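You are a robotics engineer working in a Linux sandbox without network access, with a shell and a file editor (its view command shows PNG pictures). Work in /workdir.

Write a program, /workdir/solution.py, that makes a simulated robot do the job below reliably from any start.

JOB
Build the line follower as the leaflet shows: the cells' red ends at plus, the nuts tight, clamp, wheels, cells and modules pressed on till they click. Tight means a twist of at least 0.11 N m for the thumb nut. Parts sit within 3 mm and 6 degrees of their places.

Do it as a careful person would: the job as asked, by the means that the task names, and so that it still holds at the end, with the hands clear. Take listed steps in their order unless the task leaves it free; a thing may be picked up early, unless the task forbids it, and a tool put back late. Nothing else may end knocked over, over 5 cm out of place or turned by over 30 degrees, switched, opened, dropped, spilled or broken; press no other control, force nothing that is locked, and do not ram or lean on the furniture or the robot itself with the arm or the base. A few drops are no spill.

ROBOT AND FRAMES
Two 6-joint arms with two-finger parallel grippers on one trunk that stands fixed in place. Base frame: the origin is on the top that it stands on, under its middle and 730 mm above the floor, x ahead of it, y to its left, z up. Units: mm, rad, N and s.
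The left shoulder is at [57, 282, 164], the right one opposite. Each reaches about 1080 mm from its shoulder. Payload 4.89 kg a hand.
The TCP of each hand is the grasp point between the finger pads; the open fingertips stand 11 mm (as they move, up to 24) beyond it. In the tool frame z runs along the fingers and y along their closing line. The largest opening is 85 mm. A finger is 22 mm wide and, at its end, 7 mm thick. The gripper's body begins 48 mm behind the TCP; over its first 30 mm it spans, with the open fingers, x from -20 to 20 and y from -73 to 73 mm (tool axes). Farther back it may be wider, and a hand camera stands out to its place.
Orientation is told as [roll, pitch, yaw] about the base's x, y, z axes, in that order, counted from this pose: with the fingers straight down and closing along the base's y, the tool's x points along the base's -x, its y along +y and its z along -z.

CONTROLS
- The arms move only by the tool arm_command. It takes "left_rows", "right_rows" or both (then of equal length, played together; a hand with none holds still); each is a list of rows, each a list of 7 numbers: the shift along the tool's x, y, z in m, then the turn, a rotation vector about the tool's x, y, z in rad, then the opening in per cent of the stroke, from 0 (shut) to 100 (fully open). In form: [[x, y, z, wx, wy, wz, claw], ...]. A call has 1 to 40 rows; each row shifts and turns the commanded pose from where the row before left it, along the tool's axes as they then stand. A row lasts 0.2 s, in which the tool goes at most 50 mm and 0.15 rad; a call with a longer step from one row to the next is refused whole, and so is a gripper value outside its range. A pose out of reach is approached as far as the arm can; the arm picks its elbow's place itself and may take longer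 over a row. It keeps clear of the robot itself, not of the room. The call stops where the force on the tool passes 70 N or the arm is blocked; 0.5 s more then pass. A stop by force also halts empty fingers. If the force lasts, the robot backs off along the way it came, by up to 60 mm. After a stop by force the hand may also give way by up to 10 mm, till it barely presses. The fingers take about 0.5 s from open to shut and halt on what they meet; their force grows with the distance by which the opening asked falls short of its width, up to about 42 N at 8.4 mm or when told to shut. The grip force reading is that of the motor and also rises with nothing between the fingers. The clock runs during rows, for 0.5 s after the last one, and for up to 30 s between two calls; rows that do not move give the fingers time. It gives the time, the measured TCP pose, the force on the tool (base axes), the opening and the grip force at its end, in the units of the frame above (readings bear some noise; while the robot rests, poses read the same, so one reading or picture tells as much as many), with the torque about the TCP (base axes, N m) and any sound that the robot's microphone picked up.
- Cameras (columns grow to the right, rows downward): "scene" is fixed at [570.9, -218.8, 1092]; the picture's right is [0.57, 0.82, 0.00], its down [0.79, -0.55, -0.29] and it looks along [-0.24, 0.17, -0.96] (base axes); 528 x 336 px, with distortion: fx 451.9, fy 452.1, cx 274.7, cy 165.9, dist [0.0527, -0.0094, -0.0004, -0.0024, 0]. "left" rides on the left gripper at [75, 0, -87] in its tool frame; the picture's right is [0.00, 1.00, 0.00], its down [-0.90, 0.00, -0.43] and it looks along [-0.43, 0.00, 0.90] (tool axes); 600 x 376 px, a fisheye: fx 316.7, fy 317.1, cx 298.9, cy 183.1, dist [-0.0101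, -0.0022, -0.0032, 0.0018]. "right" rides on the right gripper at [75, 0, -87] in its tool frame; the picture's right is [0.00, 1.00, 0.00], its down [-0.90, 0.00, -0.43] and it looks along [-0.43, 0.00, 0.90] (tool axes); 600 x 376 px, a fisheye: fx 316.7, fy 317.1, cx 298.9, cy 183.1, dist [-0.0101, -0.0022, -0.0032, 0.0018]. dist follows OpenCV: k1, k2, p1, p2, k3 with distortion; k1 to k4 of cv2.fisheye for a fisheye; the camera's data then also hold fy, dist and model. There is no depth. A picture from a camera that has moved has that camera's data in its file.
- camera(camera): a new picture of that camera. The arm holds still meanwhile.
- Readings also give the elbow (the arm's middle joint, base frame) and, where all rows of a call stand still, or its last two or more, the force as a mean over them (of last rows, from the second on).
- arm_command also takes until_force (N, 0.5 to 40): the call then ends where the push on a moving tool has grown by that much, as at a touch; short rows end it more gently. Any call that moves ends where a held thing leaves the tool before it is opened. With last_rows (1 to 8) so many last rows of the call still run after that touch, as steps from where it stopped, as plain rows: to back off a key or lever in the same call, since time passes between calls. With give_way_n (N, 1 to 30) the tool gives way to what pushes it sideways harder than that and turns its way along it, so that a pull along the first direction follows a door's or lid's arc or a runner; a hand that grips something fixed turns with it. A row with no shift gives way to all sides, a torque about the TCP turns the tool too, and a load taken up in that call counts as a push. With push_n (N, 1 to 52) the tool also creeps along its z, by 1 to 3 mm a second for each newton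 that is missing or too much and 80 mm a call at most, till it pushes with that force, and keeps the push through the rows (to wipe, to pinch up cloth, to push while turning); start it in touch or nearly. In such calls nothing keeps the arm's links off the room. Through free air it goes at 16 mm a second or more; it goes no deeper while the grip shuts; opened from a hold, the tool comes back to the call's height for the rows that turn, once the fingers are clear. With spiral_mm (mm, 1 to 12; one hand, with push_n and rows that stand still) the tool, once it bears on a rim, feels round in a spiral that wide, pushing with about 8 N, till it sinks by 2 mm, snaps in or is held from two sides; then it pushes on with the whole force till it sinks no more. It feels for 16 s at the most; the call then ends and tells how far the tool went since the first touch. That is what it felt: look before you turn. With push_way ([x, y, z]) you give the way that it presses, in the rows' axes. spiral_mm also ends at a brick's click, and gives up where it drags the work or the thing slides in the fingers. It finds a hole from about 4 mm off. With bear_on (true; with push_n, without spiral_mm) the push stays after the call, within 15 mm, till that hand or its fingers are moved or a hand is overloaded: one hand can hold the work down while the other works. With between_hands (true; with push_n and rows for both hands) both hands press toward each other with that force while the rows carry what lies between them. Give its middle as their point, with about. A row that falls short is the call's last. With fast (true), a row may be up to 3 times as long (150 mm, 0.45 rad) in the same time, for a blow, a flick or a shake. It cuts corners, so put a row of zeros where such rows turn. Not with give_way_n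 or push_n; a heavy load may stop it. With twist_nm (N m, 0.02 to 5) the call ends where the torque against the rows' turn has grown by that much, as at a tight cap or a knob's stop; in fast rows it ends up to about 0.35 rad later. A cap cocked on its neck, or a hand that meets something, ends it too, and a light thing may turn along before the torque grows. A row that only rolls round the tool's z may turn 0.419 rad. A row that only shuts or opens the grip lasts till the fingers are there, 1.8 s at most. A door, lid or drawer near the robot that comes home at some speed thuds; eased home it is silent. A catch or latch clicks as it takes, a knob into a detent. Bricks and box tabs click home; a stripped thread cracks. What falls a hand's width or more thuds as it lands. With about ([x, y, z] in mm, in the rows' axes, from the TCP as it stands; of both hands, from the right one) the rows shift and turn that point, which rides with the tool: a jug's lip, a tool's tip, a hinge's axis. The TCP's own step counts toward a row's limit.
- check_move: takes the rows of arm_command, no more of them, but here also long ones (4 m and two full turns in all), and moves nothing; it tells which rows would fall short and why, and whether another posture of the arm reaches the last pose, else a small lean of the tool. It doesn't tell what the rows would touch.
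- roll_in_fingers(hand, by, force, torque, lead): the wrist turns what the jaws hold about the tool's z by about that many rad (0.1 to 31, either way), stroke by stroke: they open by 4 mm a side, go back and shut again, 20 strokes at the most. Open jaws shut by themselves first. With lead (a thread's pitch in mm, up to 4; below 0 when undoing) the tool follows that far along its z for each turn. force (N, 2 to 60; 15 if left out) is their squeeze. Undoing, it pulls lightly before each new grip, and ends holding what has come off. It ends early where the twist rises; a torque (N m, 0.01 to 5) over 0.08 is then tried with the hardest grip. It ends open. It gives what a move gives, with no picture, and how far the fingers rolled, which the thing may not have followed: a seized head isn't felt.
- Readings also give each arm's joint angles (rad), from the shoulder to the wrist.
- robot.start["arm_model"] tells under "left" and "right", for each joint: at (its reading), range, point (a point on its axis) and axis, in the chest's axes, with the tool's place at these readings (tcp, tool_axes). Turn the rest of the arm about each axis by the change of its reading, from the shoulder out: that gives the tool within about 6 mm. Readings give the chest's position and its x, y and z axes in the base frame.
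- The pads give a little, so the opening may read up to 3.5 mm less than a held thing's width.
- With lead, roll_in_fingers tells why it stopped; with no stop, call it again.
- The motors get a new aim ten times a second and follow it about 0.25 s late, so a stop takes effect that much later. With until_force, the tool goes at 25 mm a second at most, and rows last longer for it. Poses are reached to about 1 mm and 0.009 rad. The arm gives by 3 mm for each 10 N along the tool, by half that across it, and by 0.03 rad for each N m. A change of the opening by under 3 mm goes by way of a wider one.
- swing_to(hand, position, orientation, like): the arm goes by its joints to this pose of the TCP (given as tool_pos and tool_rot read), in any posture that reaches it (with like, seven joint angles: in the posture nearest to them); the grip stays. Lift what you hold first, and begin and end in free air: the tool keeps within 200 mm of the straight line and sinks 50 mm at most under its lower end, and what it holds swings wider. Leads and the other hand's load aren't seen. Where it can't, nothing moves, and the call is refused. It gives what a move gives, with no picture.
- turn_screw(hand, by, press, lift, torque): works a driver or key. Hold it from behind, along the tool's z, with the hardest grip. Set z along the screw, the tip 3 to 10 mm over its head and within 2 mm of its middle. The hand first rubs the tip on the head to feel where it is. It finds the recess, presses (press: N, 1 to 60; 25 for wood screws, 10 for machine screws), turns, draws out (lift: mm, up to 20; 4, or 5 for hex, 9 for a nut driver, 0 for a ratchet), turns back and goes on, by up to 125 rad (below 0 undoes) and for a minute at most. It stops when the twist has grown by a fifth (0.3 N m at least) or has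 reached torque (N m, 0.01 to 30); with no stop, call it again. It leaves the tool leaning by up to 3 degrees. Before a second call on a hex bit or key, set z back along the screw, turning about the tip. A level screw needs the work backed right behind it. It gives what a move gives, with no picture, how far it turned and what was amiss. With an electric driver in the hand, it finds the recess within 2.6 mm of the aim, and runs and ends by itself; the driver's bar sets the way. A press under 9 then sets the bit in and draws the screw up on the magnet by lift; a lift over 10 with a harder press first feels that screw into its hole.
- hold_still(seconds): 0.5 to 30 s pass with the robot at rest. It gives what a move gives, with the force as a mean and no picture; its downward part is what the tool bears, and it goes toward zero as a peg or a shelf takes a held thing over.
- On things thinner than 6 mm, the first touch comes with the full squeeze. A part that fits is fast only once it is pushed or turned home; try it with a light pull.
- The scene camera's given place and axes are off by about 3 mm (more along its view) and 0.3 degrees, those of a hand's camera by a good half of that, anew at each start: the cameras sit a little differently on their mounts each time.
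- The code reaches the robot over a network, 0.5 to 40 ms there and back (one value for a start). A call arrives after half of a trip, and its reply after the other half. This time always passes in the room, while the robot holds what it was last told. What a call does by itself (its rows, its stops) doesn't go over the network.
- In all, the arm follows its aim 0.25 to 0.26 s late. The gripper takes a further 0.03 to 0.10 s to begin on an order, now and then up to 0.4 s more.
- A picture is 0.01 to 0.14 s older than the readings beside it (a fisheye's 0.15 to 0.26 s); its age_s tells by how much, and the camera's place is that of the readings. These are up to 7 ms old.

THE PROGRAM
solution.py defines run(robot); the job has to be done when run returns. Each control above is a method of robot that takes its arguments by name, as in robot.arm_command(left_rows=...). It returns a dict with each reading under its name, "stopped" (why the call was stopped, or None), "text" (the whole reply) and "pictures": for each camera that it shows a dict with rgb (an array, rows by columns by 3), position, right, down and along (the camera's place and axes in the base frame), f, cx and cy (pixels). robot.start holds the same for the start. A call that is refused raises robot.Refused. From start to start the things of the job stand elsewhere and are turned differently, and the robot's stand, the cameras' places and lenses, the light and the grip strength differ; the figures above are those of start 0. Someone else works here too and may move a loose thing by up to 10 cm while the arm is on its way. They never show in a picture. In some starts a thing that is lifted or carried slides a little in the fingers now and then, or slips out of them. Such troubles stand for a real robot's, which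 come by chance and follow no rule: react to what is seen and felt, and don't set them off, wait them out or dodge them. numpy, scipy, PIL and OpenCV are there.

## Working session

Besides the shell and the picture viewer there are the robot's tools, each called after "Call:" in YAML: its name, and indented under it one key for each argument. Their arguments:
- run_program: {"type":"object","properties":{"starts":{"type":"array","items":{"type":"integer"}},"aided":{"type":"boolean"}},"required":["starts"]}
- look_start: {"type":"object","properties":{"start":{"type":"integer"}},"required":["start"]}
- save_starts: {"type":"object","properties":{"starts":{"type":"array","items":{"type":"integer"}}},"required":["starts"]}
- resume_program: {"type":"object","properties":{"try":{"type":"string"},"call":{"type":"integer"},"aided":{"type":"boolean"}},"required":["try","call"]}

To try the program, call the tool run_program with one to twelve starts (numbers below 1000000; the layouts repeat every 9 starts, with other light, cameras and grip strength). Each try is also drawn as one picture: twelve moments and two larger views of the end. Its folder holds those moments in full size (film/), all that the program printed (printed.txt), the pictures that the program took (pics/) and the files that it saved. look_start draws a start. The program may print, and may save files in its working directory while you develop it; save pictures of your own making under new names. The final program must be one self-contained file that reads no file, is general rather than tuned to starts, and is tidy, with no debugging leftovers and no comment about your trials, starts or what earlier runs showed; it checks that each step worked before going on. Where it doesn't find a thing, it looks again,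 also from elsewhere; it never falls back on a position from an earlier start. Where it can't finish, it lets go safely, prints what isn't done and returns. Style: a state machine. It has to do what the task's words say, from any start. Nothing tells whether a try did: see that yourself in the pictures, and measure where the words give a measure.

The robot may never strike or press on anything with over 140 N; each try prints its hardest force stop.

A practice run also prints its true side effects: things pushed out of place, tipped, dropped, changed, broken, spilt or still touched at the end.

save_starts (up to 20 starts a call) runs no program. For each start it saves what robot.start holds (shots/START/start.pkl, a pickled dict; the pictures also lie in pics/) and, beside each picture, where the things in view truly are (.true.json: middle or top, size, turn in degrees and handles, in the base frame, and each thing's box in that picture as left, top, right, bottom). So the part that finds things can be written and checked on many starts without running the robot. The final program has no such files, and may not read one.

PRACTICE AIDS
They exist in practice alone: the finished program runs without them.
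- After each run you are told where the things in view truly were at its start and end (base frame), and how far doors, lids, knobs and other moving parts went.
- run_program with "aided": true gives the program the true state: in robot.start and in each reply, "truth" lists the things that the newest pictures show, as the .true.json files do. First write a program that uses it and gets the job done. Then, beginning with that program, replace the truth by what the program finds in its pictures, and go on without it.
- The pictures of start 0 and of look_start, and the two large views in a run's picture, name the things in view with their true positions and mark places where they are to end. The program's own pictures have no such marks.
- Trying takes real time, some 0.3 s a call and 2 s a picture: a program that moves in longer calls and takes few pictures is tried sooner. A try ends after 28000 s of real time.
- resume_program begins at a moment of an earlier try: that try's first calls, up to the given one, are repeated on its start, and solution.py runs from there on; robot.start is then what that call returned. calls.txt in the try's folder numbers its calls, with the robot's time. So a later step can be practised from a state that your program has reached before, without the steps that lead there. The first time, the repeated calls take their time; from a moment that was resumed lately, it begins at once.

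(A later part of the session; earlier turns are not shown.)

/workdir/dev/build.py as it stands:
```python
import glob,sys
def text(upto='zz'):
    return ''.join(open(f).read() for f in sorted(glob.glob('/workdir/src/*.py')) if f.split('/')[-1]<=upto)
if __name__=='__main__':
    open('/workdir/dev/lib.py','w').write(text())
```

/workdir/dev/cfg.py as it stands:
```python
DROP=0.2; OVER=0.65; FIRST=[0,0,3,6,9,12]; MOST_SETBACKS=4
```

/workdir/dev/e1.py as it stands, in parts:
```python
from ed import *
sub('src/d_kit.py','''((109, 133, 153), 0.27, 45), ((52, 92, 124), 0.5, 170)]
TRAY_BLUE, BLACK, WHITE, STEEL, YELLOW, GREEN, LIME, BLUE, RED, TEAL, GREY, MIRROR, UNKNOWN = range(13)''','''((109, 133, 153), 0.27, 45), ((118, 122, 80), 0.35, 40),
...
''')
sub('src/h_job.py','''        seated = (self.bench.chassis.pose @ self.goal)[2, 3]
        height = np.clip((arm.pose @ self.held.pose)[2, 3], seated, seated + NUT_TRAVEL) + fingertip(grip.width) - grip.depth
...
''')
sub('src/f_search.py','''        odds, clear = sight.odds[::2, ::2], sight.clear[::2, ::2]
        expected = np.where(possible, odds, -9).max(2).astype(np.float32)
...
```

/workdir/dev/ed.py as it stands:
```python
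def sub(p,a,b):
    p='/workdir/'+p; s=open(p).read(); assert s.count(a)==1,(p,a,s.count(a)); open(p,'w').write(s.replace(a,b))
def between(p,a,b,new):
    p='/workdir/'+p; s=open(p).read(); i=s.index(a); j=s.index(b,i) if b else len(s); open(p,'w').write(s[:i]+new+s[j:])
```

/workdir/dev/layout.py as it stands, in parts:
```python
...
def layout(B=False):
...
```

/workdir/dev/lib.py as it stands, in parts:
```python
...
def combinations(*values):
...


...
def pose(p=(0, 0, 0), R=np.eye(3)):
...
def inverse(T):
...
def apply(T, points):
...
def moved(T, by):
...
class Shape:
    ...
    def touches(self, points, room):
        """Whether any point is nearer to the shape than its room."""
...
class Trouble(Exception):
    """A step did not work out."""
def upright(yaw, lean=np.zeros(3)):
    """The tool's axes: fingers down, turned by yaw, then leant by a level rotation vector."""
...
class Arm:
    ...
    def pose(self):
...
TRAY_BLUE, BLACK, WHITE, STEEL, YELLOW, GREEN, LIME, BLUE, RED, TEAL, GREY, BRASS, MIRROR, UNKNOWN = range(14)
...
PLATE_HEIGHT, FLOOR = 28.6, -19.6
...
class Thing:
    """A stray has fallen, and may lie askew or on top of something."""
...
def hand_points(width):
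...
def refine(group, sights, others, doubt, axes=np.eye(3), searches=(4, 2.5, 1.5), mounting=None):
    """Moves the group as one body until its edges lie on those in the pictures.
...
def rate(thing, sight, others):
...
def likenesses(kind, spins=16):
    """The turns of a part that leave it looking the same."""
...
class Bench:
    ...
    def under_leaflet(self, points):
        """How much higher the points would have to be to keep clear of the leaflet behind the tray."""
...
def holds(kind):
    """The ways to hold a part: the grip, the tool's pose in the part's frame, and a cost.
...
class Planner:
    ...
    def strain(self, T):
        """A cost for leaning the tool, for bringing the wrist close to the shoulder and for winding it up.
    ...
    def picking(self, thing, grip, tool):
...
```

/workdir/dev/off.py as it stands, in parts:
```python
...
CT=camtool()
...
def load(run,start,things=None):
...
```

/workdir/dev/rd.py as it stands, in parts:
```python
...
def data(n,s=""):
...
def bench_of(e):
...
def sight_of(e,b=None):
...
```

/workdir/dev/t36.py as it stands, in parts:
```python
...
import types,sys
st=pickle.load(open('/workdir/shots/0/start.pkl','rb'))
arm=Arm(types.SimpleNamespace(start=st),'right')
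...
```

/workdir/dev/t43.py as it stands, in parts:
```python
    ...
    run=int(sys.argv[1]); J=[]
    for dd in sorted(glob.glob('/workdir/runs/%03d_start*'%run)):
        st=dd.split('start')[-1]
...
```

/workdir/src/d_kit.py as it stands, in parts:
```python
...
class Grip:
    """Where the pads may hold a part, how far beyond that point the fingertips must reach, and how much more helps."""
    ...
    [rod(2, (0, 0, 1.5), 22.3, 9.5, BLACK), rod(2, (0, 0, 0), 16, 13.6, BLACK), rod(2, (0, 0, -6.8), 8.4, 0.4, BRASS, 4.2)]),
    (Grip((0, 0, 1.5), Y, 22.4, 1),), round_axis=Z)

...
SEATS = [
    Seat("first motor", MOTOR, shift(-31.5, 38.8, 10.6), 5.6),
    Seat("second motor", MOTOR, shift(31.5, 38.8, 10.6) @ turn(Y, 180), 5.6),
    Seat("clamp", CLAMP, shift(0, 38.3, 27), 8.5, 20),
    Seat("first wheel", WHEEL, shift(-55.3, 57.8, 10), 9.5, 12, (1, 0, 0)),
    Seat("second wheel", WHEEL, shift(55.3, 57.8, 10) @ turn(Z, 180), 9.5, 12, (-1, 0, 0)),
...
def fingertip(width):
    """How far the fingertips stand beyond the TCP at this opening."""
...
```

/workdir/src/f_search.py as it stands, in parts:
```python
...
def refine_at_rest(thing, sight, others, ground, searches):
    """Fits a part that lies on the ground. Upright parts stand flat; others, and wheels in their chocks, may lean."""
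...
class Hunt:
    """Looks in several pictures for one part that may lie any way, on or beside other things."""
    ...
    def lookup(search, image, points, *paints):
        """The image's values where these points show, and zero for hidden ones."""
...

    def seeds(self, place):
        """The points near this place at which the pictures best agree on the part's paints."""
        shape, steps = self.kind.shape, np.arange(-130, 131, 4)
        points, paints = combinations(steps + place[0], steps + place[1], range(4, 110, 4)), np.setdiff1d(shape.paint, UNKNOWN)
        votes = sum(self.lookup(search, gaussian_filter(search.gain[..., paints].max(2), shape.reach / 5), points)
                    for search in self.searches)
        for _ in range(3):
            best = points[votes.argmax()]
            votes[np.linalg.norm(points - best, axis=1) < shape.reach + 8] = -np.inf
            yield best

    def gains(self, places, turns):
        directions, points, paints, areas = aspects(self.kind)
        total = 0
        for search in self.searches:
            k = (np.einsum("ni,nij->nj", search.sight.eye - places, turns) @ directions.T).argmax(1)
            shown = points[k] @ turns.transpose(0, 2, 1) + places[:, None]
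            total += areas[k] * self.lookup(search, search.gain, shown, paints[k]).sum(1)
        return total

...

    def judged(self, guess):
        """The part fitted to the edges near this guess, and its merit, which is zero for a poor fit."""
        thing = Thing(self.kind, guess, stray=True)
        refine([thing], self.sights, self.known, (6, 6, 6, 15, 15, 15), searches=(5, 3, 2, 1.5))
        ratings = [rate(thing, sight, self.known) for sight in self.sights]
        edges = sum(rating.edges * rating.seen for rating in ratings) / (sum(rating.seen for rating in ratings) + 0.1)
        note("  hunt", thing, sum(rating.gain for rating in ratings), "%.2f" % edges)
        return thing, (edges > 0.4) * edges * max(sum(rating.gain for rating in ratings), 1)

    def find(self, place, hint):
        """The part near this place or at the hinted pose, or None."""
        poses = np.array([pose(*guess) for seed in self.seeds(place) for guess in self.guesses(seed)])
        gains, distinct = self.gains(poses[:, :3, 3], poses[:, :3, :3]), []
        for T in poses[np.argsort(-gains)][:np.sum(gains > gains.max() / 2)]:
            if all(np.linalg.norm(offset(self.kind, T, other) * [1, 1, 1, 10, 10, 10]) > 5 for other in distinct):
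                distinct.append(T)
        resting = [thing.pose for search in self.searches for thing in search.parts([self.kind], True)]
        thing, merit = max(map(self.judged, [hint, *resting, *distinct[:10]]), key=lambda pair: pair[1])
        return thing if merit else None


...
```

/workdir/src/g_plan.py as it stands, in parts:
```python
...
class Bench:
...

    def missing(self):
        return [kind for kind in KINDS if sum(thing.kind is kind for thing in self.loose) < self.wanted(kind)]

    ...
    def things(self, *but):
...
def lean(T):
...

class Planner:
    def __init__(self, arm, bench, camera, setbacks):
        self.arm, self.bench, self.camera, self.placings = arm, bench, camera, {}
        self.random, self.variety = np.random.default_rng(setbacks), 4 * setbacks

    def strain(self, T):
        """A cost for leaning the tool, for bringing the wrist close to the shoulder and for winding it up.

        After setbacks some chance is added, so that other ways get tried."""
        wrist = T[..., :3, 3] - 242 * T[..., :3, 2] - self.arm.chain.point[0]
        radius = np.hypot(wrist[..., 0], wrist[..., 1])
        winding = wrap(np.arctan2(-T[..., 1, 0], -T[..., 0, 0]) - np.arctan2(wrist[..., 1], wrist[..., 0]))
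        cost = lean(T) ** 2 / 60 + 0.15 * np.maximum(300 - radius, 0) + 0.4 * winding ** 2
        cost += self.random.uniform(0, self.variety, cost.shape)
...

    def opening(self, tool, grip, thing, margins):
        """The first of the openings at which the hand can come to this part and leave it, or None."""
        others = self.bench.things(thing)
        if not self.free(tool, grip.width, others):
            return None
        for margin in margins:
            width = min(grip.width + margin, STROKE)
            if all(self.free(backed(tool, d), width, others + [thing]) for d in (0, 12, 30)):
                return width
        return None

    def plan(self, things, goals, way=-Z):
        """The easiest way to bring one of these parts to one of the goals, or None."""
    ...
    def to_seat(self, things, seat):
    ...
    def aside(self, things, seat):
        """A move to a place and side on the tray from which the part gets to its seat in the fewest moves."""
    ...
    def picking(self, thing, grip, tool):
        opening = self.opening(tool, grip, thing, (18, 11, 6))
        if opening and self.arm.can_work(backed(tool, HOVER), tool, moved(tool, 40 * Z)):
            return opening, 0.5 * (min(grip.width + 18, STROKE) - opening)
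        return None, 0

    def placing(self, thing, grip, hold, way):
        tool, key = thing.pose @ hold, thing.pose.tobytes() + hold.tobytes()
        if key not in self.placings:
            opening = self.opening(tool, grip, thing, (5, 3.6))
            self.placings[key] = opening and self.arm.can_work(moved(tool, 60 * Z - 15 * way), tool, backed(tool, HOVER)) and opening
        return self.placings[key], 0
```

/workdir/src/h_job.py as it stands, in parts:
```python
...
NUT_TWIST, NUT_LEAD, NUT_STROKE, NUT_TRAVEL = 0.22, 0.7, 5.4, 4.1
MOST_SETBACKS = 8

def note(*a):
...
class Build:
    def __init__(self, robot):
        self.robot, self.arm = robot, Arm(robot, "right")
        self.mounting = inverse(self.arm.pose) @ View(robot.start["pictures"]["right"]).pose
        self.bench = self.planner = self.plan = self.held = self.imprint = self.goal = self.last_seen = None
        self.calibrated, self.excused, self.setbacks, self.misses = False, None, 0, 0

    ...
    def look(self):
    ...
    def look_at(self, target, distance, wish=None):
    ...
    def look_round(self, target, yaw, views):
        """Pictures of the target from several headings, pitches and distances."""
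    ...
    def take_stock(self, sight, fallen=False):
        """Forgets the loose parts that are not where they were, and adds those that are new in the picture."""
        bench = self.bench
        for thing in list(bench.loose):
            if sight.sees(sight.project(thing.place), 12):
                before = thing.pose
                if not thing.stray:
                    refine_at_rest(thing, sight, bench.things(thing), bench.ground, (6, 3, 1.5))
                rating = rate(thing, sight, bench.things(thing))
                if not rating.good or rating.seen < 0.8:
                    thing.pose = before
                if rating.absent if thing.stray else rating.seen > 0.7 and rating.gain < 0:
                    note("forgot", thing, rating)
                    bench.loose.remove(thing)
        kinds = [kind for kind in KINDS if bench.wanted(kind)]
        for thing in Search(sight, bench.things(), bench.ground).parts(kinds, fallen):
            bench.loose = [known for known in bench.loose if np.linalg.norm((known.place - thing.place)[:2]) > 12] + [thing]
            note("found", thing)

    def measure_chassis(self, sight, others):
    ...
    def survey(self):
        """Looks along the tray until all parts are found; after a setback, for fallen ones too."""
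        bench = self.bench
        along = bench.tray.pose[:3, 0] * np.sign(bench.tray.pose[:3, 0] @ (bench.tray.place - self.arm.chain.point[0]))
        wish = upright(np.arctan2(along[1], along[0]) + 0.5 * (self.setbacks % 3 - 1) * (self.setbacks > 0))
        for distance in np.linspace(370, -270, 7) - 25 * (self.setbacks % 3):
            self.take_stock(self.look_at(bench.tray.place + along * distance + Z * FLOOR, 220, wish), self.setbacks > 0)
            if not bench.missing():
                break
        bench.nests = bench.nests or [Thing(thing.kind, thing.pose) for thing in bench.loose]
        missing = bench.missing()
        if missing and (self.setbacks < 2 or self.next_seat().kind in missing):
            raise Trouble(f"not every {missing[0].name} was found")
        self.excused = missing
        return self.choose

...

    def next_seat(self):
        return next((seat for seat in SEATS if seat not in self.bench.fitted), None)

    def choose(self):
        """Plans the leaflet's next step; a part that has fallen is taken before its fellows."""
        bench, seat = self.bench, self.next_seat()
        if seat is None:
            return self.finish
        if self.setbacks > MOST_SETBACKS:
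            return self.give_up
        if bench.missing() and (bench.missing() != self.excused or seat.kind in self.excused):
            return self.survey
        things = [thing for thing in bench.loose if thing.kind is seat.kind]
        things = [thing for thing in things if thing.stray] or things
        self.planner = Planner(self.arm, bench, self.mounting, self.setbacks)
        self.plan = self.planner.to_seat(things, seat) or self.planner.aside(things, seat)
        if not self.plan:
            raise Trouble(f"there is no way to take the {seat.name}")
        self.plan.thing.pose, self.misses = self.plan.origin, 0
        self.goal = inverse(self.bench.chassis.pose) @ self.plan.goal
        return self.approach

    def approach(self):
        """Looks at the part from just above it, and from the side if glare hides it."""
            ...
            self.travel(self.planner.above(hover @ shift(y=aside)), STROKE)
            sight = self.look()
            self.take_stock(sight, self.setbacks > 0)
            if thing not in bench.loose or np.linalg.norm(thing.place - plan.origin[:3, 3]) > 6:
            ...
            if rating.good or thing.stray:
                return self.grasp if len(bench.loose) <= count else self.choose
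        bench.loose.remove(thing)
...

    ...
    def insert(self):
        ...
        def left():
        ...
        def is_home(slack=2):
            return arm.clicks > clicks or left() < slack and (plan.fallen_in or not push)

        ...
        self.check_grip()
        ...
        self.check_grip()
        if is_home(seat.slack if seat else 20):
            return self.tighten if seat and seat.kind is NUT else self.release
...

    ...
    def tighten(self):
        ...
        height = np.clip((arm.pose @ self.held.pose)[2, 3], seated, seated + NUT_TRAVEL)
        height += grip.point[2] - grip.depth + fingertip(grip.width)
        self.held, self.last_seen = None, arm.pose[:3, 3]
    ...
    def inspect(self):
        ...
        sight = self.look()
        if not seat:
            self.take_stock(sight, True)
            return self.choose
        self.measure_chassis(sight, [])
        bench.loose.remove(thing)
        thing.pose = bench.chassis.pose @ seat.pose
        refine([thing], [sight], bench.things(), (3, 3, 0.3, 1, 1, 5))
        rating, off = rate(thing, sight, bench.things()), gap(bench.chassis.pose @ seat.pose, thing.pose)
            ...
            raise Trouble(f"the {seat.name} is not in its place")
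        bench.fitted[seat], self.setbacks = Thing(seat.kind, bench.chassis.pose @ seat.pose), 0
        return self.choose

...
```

```bash
cd /workdir/dev; cat > e2.py <<'E'
from ed import *
F='src/f_search.py'
between(F,'    def seeds(self, place):','    def gains(','''    def seeds(self, area, length, width):
        """The points round this pose at which the pictures best agree on the part's paints."""
        shape, paints = self.kind.shape, np.setdiff1d(self.kind.shape.paint, UNKNOWN)
        points = combinations(np.arange(-length, length, 4), np.arange(-width, width, 4), np.arange(4, 110, 4) - area[2, 3])
        points, seeds = apply(area, points), []
        votes = sum(self.lookup(search, gaussian_filter(search.gain[..., paints].max(2), shape.reach / 5), points)
                    for search in self.searches)
        for _ in range(3):
            seeds.append(points[votes.argmax()])
            votes[np.linalg.norm(points - seeds[-1], axis=1) < shape.reach + 8] = -np.inf
        return seeds

''')
between(F,'    def judged(self','    def find(','''    def judged(self, guess):
        """The part fitted to the edges near this guess, and its merit, which is zero for a poor fit.

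        A pose counts for less where it sinks into other things, and a little more where it is upright."""
        thing = Thing(self.kind, guess, stray=True)
        refine([thing], self.sights, self.known, (6, 6, 6, 15, 15, 15), searches=(5, 3, 2, 1.5))
        ratings = [rate(thing, sight, self.known) for sight in self.sights]
        edges = sum(rating.edges * rating.seen for rating in ratings) / (sum(rating.seen for rating in ratings) + 0.1)
        skin = apply(thing.pose, self.kind.shape.skin)
        sunk = any(other.kind.shape.touches(apply(inverse(other.pose), skin), np.full(len(skin), -1.5)) for other in self.known)
        likely = (0.8 if sunk else 1) * (1.05 if thing.pose[2, 2] > 0.9 else 1)
        note("  hunt", thing, likely * sum(rating.gain for rating in ratings), "%.2f" % edges)
        return thing, (edges > 0.5) * edges * likely * max(sum(rating.gain for rating in ratings), 0)

''')
sub(F,'for seed in self.seeds(place) for','for seed in self.seeds(pose(place), 130, 130) for')
G='src/g_plan.py'
sub(G,'''    def missing(self):''','''    def astray(self, thing):
        return thing.stray or all(np.linalg.norm(nest.place - thing.place) > 10 for nest in self.nests)

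    def missing(self):''')
sub(G,'''class Planner:
    def __init__(self, arm, bench, camera, setbacks):
        self.arm, self.bench, self.camera, self.placings = arm, bench, camera, {}
''','''class Planner:
    """Taken things are still on the bench, but will be in the hand when it comes to placing."""

    def __init__(self, arm, bench, camera, setbacks, taken=()):
        self.arm, self.bench, self.camera, self.taken, self.placings = arm, bench, camera, taken, {}
''')
sub(G,'''    def opening(self, tool, grip, thing, margins):
        """The first of the openings at which the hand can come to this part and leave it, or None."""
        others = self.bench.things(thing)
''','''    def opening(self, tool, grip, thing, others, margins):
        """The first of the openings at which the hand can come to this part and leave it, or None."""
''')
sub(G,'self.opening(tool, grip, thing, (18, 11, 6))','self.opening(tool, grip, thing, self.bench.things(thing), (18, 11, 6, 4))')
sub(G,'self.opening(tool, grip, thing, (5, 3.6))','self.opening(tool, grip, thing, self.bench.things(*self.taken), (5, 3.6))')
H='src/h_job.py'
sub(H,'MOST_SETBACKS = 8','MOST_SETBACKS, MOST_PLANS = 8, 25')
sub(H,'self.calibrated, self.excused, self.setbacks, self.misses = False, None, 0, 0','self.calibrated, self.excused, self.setbacks, self.plans, self.misses = False, None, 0, 0, 0')
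sub(H,'''                if not thing.stray:
                    refine_at_rest(thing, sight, bench.things(thing), bench.ground, (6, 3, 1.5))
''','''                if thing.stray:
                    refine([thing], [sight], bench.things(thing), (1, 1, 0.1, 0.2, 0.2, 2), searches=(2.5, 1.5))
                else:
                    refine_at_rest(thing, sight, bench.things(thing), bench.ground, (6, 3, 1.5))
''')
sub(H,'if rating.absent if thing.stray else rating.seen > 0.7 and rating.gain < 0:','if rating.absent and rating.seen > 0.7:')
between(H,'        for distance in np.linspace(370','    def next_seat','''        sights = []
        for distance in np.linspace(370, -270, 7) - 25 * (self.setbacks % 3):
            sights.append(self.look_at(bench.tray.place + along * distance + Z * FLOOR, 220, wish))
            self.take_stock(sights[-1], self.setbacks > 0)
            if not bench.missing():
                break
        bench.nests = bench.nests or [Thing(thing.kind, thing.pose) for thing in bench.loose]
        missing = bench.missing()
        if missing and (self.setbacks < 2 or self.next_seat().kind in missing):
            leads = Hunt(missing[0], sights, bench.things(), bench.ground).seeds(bench.tray.pose, 470, 200)
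            self.last_seen = (leads[0], leads[0], bench.chassis.place, *leads[1:])[self.setbacks % 5]
            raise Trouble(f"not every {missing[0].name} was found")
        self.excused = missing
        return self.choose

    def search(self):
        """Looks from four sides for a part that got lost, or that may lie any way."""
        bench, place = self.bench, self.last_seen
        bearing = place - self.arm.chain.point[0]
        sights = self.look_round(place * [1, 1, 0] + 50 * Z, np.arctan2(bearing[1], bearing[0]) + 0.2 * (self.setbacks % 4 - 1),
                                 ((0, 22, 230), (-100, -8, 230), (0, -12, 230), (100, -8, 230)))
        hunt = Hunt(bench.missing()[0], sights, bench.things(), bench.ground)
        thing = hunt.find(place, bench.chassis.pose @ self.next_seat().pose)
        note("found", thing)
        if thing:
            self.last_seen = thing.place
            bench.loose.append(thing)
        return self.choose

''')
sub(H,'''        if self.setbacks > MOST_SETBACKS:
            return self.give_up
        if bench.missing()''','''        self.plans += 1
        if self.setbacks > MOST_SETBACKS or self.plans > MOST_PLANS:
            return self.give_up
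        if bench.missing()''')
sub(H,'''        things = [thing for thing in things if thing.stray] or things
        self.planner = Planner(self.arm, bench, self.mounting, self.setbacks)
        self.plan = self.planner.to_seat(things, seat) or self.planner.aside(things, seat)
''','''        astray = [thing for thing in things if bench.astray(thing)][-1:]
        self.planner = Planner(self.arm, bench, self.mounting, self.setbacks, astray)
        self.plan = self.planner.to_seat(astray or things, seat) or self.planner.aside(astray or things, seat)
''')
sub(H,'if len(bench.loose) <= count else','if len(bench.loose) == count else')
sub(H,'left() < slack and (plan.fallen_in or not push)','left() < slack and not push')
sub(H,'if is_home(seat.slack if seat else 20):','if is_home(seat.slack if seat else 20) or plan.fallen_in and left() < 1:')
between(H,'        sight = self.look()\n        if not seat:','        thing.pose = bench.chassis.pose @ seat.pose','''        if not seat:
            bench.loose.remove(thing)
            return self.search
        sight = self.look()
        self.measure_chassis(sight, [])
        bench.loose.remove(thing)
''')
sub(H,'''        bench.fitted[seat], self.setbacks = Thing(seat.kind, bench.chassis.pose @ seat.pose), 0''','''        bench.fitted[seat], self.setbacks, self.plans = Thing(seat.kind, bench.chassis.pose @ seat.pose), 0, 0''')
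sub(H,'''        if not bench.missing():
            self.take_stock(self.look_at(self.last_seen, 220), True)
        return self.search''','''        sight = self.look_at(self.last_seen, 220)
        bench.loose = [thing for thing in bench.loose if not thing.stray]
        if not bench.missing():
            self.take_stock(sight, True)
        return self.search''')
E
python e2.py; python build.py; cat > t44.py <<'E'
# plans for the strays found in a run
from rd import *
import types,sys
st=pickle.load(open('/workdir/shots/0/start.pkl','rb'))
def job(a):
    run,s,i=a; arm=Arm(types.SimpleNamespace(start=st),'right'); S=data(run,s)['S']; e=S[i]; b=bench_of(e); seat=SE[e['seat']]
    b.nests=bench_of([x for x in S if x['state']=='approach'][0]).loose; sights=[sight_of(x,b) for x in S[i:i+4]]
    th=Hunt(seat.kind,sights,b.things(),b.ground).find(np.mean([x.eye+230*x.pose[:3,2] for x in sights],0),b.chassis.pose@seat.pose)
    if not th: return '%s/%d none'%(s,i)
    b.loose.append(th); P=Planner(arm,b,CT,1,[th]); t=time.time(); p=P.to_seat([th],seat) or P.aside([th],seat)
    return '%s/%d %s %s %.0fs '%(s,i,seat.name,(Mi@th.pose)[:3,3].round(),time.time()-t)+('NO WAY' if not p else '%s in=%s w%.0f open %.0f lean %.0f %.0f'%('seat' if p.seat else 'aside',p.fallen_in,p.grip.width,p.opening,lean(p.origin@p.hold),lean(p.goal@p.hold)))
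if __name__=='__main__':
    run=int(sys.argv[1]); J=[]
    for dd in sorted(glob.glob('/workdir/runs/%03d_start*'%run)):
        s=dd.split('start')[-1]
        if len(sys.argv)>2 and s not in sys.argv[2:]: continue
        S=data(run,s)['S']; i=0
        while i<len(S):
            if S[i]['state']=='search': J.append((run,s,i)); i+=3
            i+=1
    import multiprocessing as mp
    for r in mp.Pool(2).imap(job,J): print(r,flush=True)
E
OMP_NUM_THREADS=1 python t44.py 24
```

```text
10/16 first motor [ 108. -242.   21.] 0s seat in=False w19 open 37 lean 1 0
10/30 clamp [ 219. -215.   65.] 0s seat in=False w18 open 36 lean 3 0
11/52 cell 2 [ 630. -243.   19.] 0s seat in=False w18 open 36 lean 0 23
11/67 pillar 2 [ 200. -283.   28.] 0s seat in=False w14 open 32 lean 1 0
11/98 thumb nut 2 [ 597. -223.   21.] 1s seat in=False w22 open 40 lean 33 55
12/76 top deck [ 220. -245.   72.] 0s seat in=True w36 open 54 lean 0 0
13/16 first motor [ 189. -214.   40.] 1s seat in=True w19 open 37 lean 0 0
14/53 pillar 2 [ 252. -264.   27.] 0s seat in=False w14 open 32 lean 2 0
14/75 thumb nut 1 [ 336. -214.   75.] 0s seat in=False w22 open 40 lean 2 0
14/97 thumb nut 4 [ 209. -271.   21.] 0s seat in=False w22 open 40 lean 50 40
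14/115 controller [ 319. -245.   81.] 0s seat in=True w40 open 58 lean 0 0
15/20 second motor [ 285. -232.   22.] 11s aside in=False w61 open 79 lean 36 35
15/47 line sensor [ 221. -344.   36.] 0s seat in=True w24 open 42 lean 3 3
16/53 pillar 2 [  73. -299.   27.] 0s seat in=False w14 open 32 lean 1 0
16/79 thumb nut 2 [ 254. -319.   80.] 0s seat in=True w22 open 40 lean 2 2
17/46 cell 2 [ 219. -298.   45.] 1s seat in=True w18 open 24 lean 5 5
18/75 thumb nut 2 [ 255. -319.   80.] 0s seat in=True w22 open 40 lean 2 2
19/54 pillar 1 [ 185. -171.   46.] 0s seat in=True w14 open 32 lean 1 1
20/73 top deck [ 321. -245.   72.] 0s seat in=True w36 open 54 lean 0 0
21/77 thumb nut 3 [ 252. -141.   17.] 7s NO WAY
21/85 thumb nut 3 [ 257. -142.   17.] 7s NO WAY
```

```bash
cd /workdir/dev; cat > e3.py <<'E'
from ed import *
sub('src/d_kit.py','Grip((0, 0, 1.5), Y, 22.4, 1)','Grip((0, 0, 1.5), Y, 22.4, -1, 2)')
sub('src/h_job.py','height += grip.point[2] - grip.depth + fingertip(grip.width)','height += grip.point[2] - grip.depth - grip.spare + fingertip(grip.width)')
E
python e3.py; python build.py; OMP_NUM_THREADS=1 python t44.py 24 21; cat > t45.py <<'E'
from layout import *
import types,sys
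st=pickle.load(open('/workdir/shots/0/start.pkl','rb'))
arm=Arm(types.SimpleNamespace(start=st),'right')
for B in (0,1):
  b=layout(B); b.nests=[Thing(t.kind,t.pose) for t in b.loose]
  for seat in SEATS:
    c=[x for x in b.loose if x.kind is seat.kind]; P=Planner(arm,b,CT,0); p=P.to_seat(c,seat)
    g=apply(inverse(p.hold),p.grip.point)
    print('%s w%.0f o%.0f l%.0f/%.0f d%.1f'%(seat.name[-7:],p.grip.width,p.opening,lean(p.origin@p.hold),lean(p.goal@p.hold),fingertip(p.grip.width)-g[2]),end=' | ',flush=True)
    b.loose.remove(p.thing); b.fitted[seat]=Thing(seat.kind,b.chassis.pose@seat.pose)
  print()
E
OMP_NUM_THREADS=1 python t45.py
```

```text
21/77 thumb nut 3 [ 252. -141.   17.] 12s NO WAY
21/85 thumb nut 3 [ 257. -142.   17.] 14s NO WAY
t motor w19 o37 l0/0 d3.0 | d motor w19 o37 l0/0 d3.0 | clamp w18 o36 l0/0 d2.0 | t wheel w56 o74 l0/0 d4.5 | d wheel w56 o74 l0/0 d4.5 |  sensor w24 o42 l0/0 d3.0 | cell 1 w18 o36 l0/0 d3.5 | cell 2 w18 o36 l0/22 d2.5 | illar 1 w14 o32 l0/0 d3.5 | illar 2 w14 o32 l10/10 d3.5 | illar 3 w14 o32 l20/20 d5.0 | illar 4 w14 o32 l30/30 d5.0 | op deck w36 o54 l20/20 d0.5 | b nut 1 w22 o40 l0/0 d1.0 | b nut 2 w22 o40 l0/0 d1.0 | b nut 3 w22 o40 l0/0 d1.0 | b nut 4 w22 o40 l0/0 d1.0 | sonar w14 o32 l0/0 d5.0 |  driver w20 o38 l0/0 d2.0 | troller w40 o58 l0/0 d3.0 | 
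t motor w19 o37 l0/0 d3.0 | d motor w19 o37 l0/0 d3.0 | clamp w18 o36 l10/10 d0.5 | t wheel w56 o74 l0/0 d4.5 | d wheel w56 o74 l0/0 d4.5 |  sensor w24 o42 l0/0 d3.0 | cell 1 w18 o36 l10/10 d3.5 | cell 2 w18 o36 l0/22 d2.5 | illar 1 w14 o32 l0/0 d3.5 | illar 2 w14 o32 l0/0 d3.5 | illar 3 w14 o32 l0/0 d5.0 | illar 4 w14 o32 l10/10 d5.0 | op deck w36 o54 l0/0 d2.0 | b nut 1 w22 o40 l0/0 d1.0 | b nut 2 w22 o40 l0/0 d1.0 | b nut 3 w22 o40 l0/0 d1.0 | b nut 4 w22 o40 l10/10 d1.0 | sonar w14 o32 l0/0 d5.0 |  driver w20 o38 l0/0 d2.0 | troller w40 o58 l0/0 d3.0 | 
```

```bash
cd /workdir/dev; cat > t46.py <<'E'
from rd import *
import types,sys
st=pickle.load(open('/workdir/shots/0/start.pkl','rb')); arm=Arm(types.SimpleNamespace(start=st),'right')
S=data(24,'21')['S']; e=S[81]; b=bench_of(e); th=[t for t in b.loose if t.kind is NUT and t.pose[2,2]<0][0]; th.pose=moved(th.pose,0*Z)
print(apply(inverse(b.chassis.pose),th.place))
P=Planner(arm,b,CT,0,[th]); C=collections.Counter()
for grip,hold,cost in holds(NUT):
    for Sx in likenesses(NUT):
        T=th.pose@Sx@hold
        if not np.isfinite(P.strain(T[None])[0]): 
            if lean(T)<57: C['strain']+=1
            continue
        pts,room=hand_points(round(grip.width+4,1)); pts=apply(T,pts)
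        why=tuple(t.kind.name for t in b.things(th) if t.kind.shape.touches(apply(inverse(t.pose),pts),room))+(('leaflet',) if b.under_leaflet(pts)>=0 else ())
        if not why: why=('ok',P.picking(th,grip,T)[0],round(float(lean(T))))
        C[why]+=1
print(C.most_common(30))
E
OMP_NUM_THREADS=1 python t46.py
```

```text
[ 31.86 112.97 -11.86]
[(('tray', 'leaflet'), 171), (('tray', 'chassis', 'wheel', 'pillar', 'top deck'), 108), (('tray', 'chassis', 'motor', 'clamp', 'wheel', 'pillar', 'top deck'), 62), (('tray', 'chassis', 'motor', 'wheel', 'pillar', 'top deck'), 47), (('tray', 'chassis', 'pillar', 'top deck'), 42), (('tray', 'chassis', 'leaflet'), 34), (('tray', 'chassis', 'top deck', 'thumb nut', 'leaflet'), 32), (('tray', 'chassis', 'motor', 'clamp', 'wheel', 'pillar', 'pillar', 'top deck', 'thumb nut'), 31), (('tray', 'chassis', 'motor', 'motor', 'clamp', 'wheel', 'wheel', 'cell', 'pillar', 'pillar', 'top deck', 'thumb nut'), 23), (('tray', 'chassis', 'wheel', 'pillar', 'top deck', 'thumb nut', 'leaflet'), 22), (('tray', 'chassis', 'motor', 'clamp', 'wheel', 'pillar', 'top deck', 'thumb nut'), 18), (('tray', 'chassis', 'pillar', 'top deck', 'thumb nut', 'leaflet'), 16), (('leaflet',), 15), (('tray', 'chassis', 'pillar', 'top deck', 'thumb nut'), 14), (('tray', 'chassis', 'motor', 'clamp', 'wheel', 'cell', 'pillar', 'top deck'), 14), (('tray', 'chassis', 'motor', 'motor', 'clamp', 'wheel', 'pillar', 'pillar', 'top deck', 'thumb nut'), 14), (('tray', 'top deck'), 12), (('tray', 'top deck', 'leaflet'), 12), (('tray', 'chassis', 'wheel', 'leaflet'), 12), (('tray', 'chassis', 'wheel', 'pillar', 'leaflet'), 10), (('tray', 'chassis', 'motor', 'wheel', 'pillar'), 10), (('tray', 'chassis', 'motor', 'clamp', 'wheel', 'cell', 'cell', 'pillar', 'pillar', 'top deck', 'thumb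 nut'), 10), (('tray', 'top deck', 'thumb nut', 'leaflet'), 8), (('tray',), 7), (('tray', 'chassis', 'motor', 'wheel', 'pillar', 'top deck', 'thumb nut'), 7), (('tray', 'chassis', 'wheel', 'pillar', 'pillar', 'top deck', 'thumb nut'), 7), (('top deck',), 6), (('tray', 'pillar', 'top deck'), 6), (('chassis', 'wheel', 'pillar', 'top deck'), 6), (('tray', 'chassis', 'wheel', 'top deck', 'leaflet'), 6)]
```

```bash
cd /workdir/dev; python - <<'E'
from off import *
for s in (0,2):
    T=json.load(open(glob.glob(f'/workdir/shots/{s}/pics/*scene.true.json')[0]))
    T=T if isinstance(T,list) else T.get('things',T)
    for t in T:
        if not any(k in t['name'] for k in ('nut','pillar','cell','motor','wheel','clamp','deck','sensor','controller')): print(s,{k:v for k,v in t.items() if k!='box'},apply(Mi,t.get('centre',t.get('top'))))
E
```

```text
(no output)
```

View /workdir/start0/pics/000_scene.png

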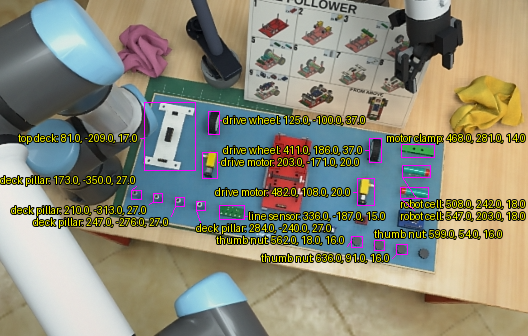

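```bash
cd /workdir/dev; echo 'DROP=0.3; OVER=0.25; FIRST=[0,0,2,5,8,12]; MOST_SETBACKS=6' > cfg.py; python build.py; cat ../solution.py; python -m pyflakes lib.py 2>&1 | head
```

```text
import sys; sys.path.insert(0,'/workdir/dev')
import harness
def run(robot): harness.go(robot)
python3.13: No module named pyflakes
```

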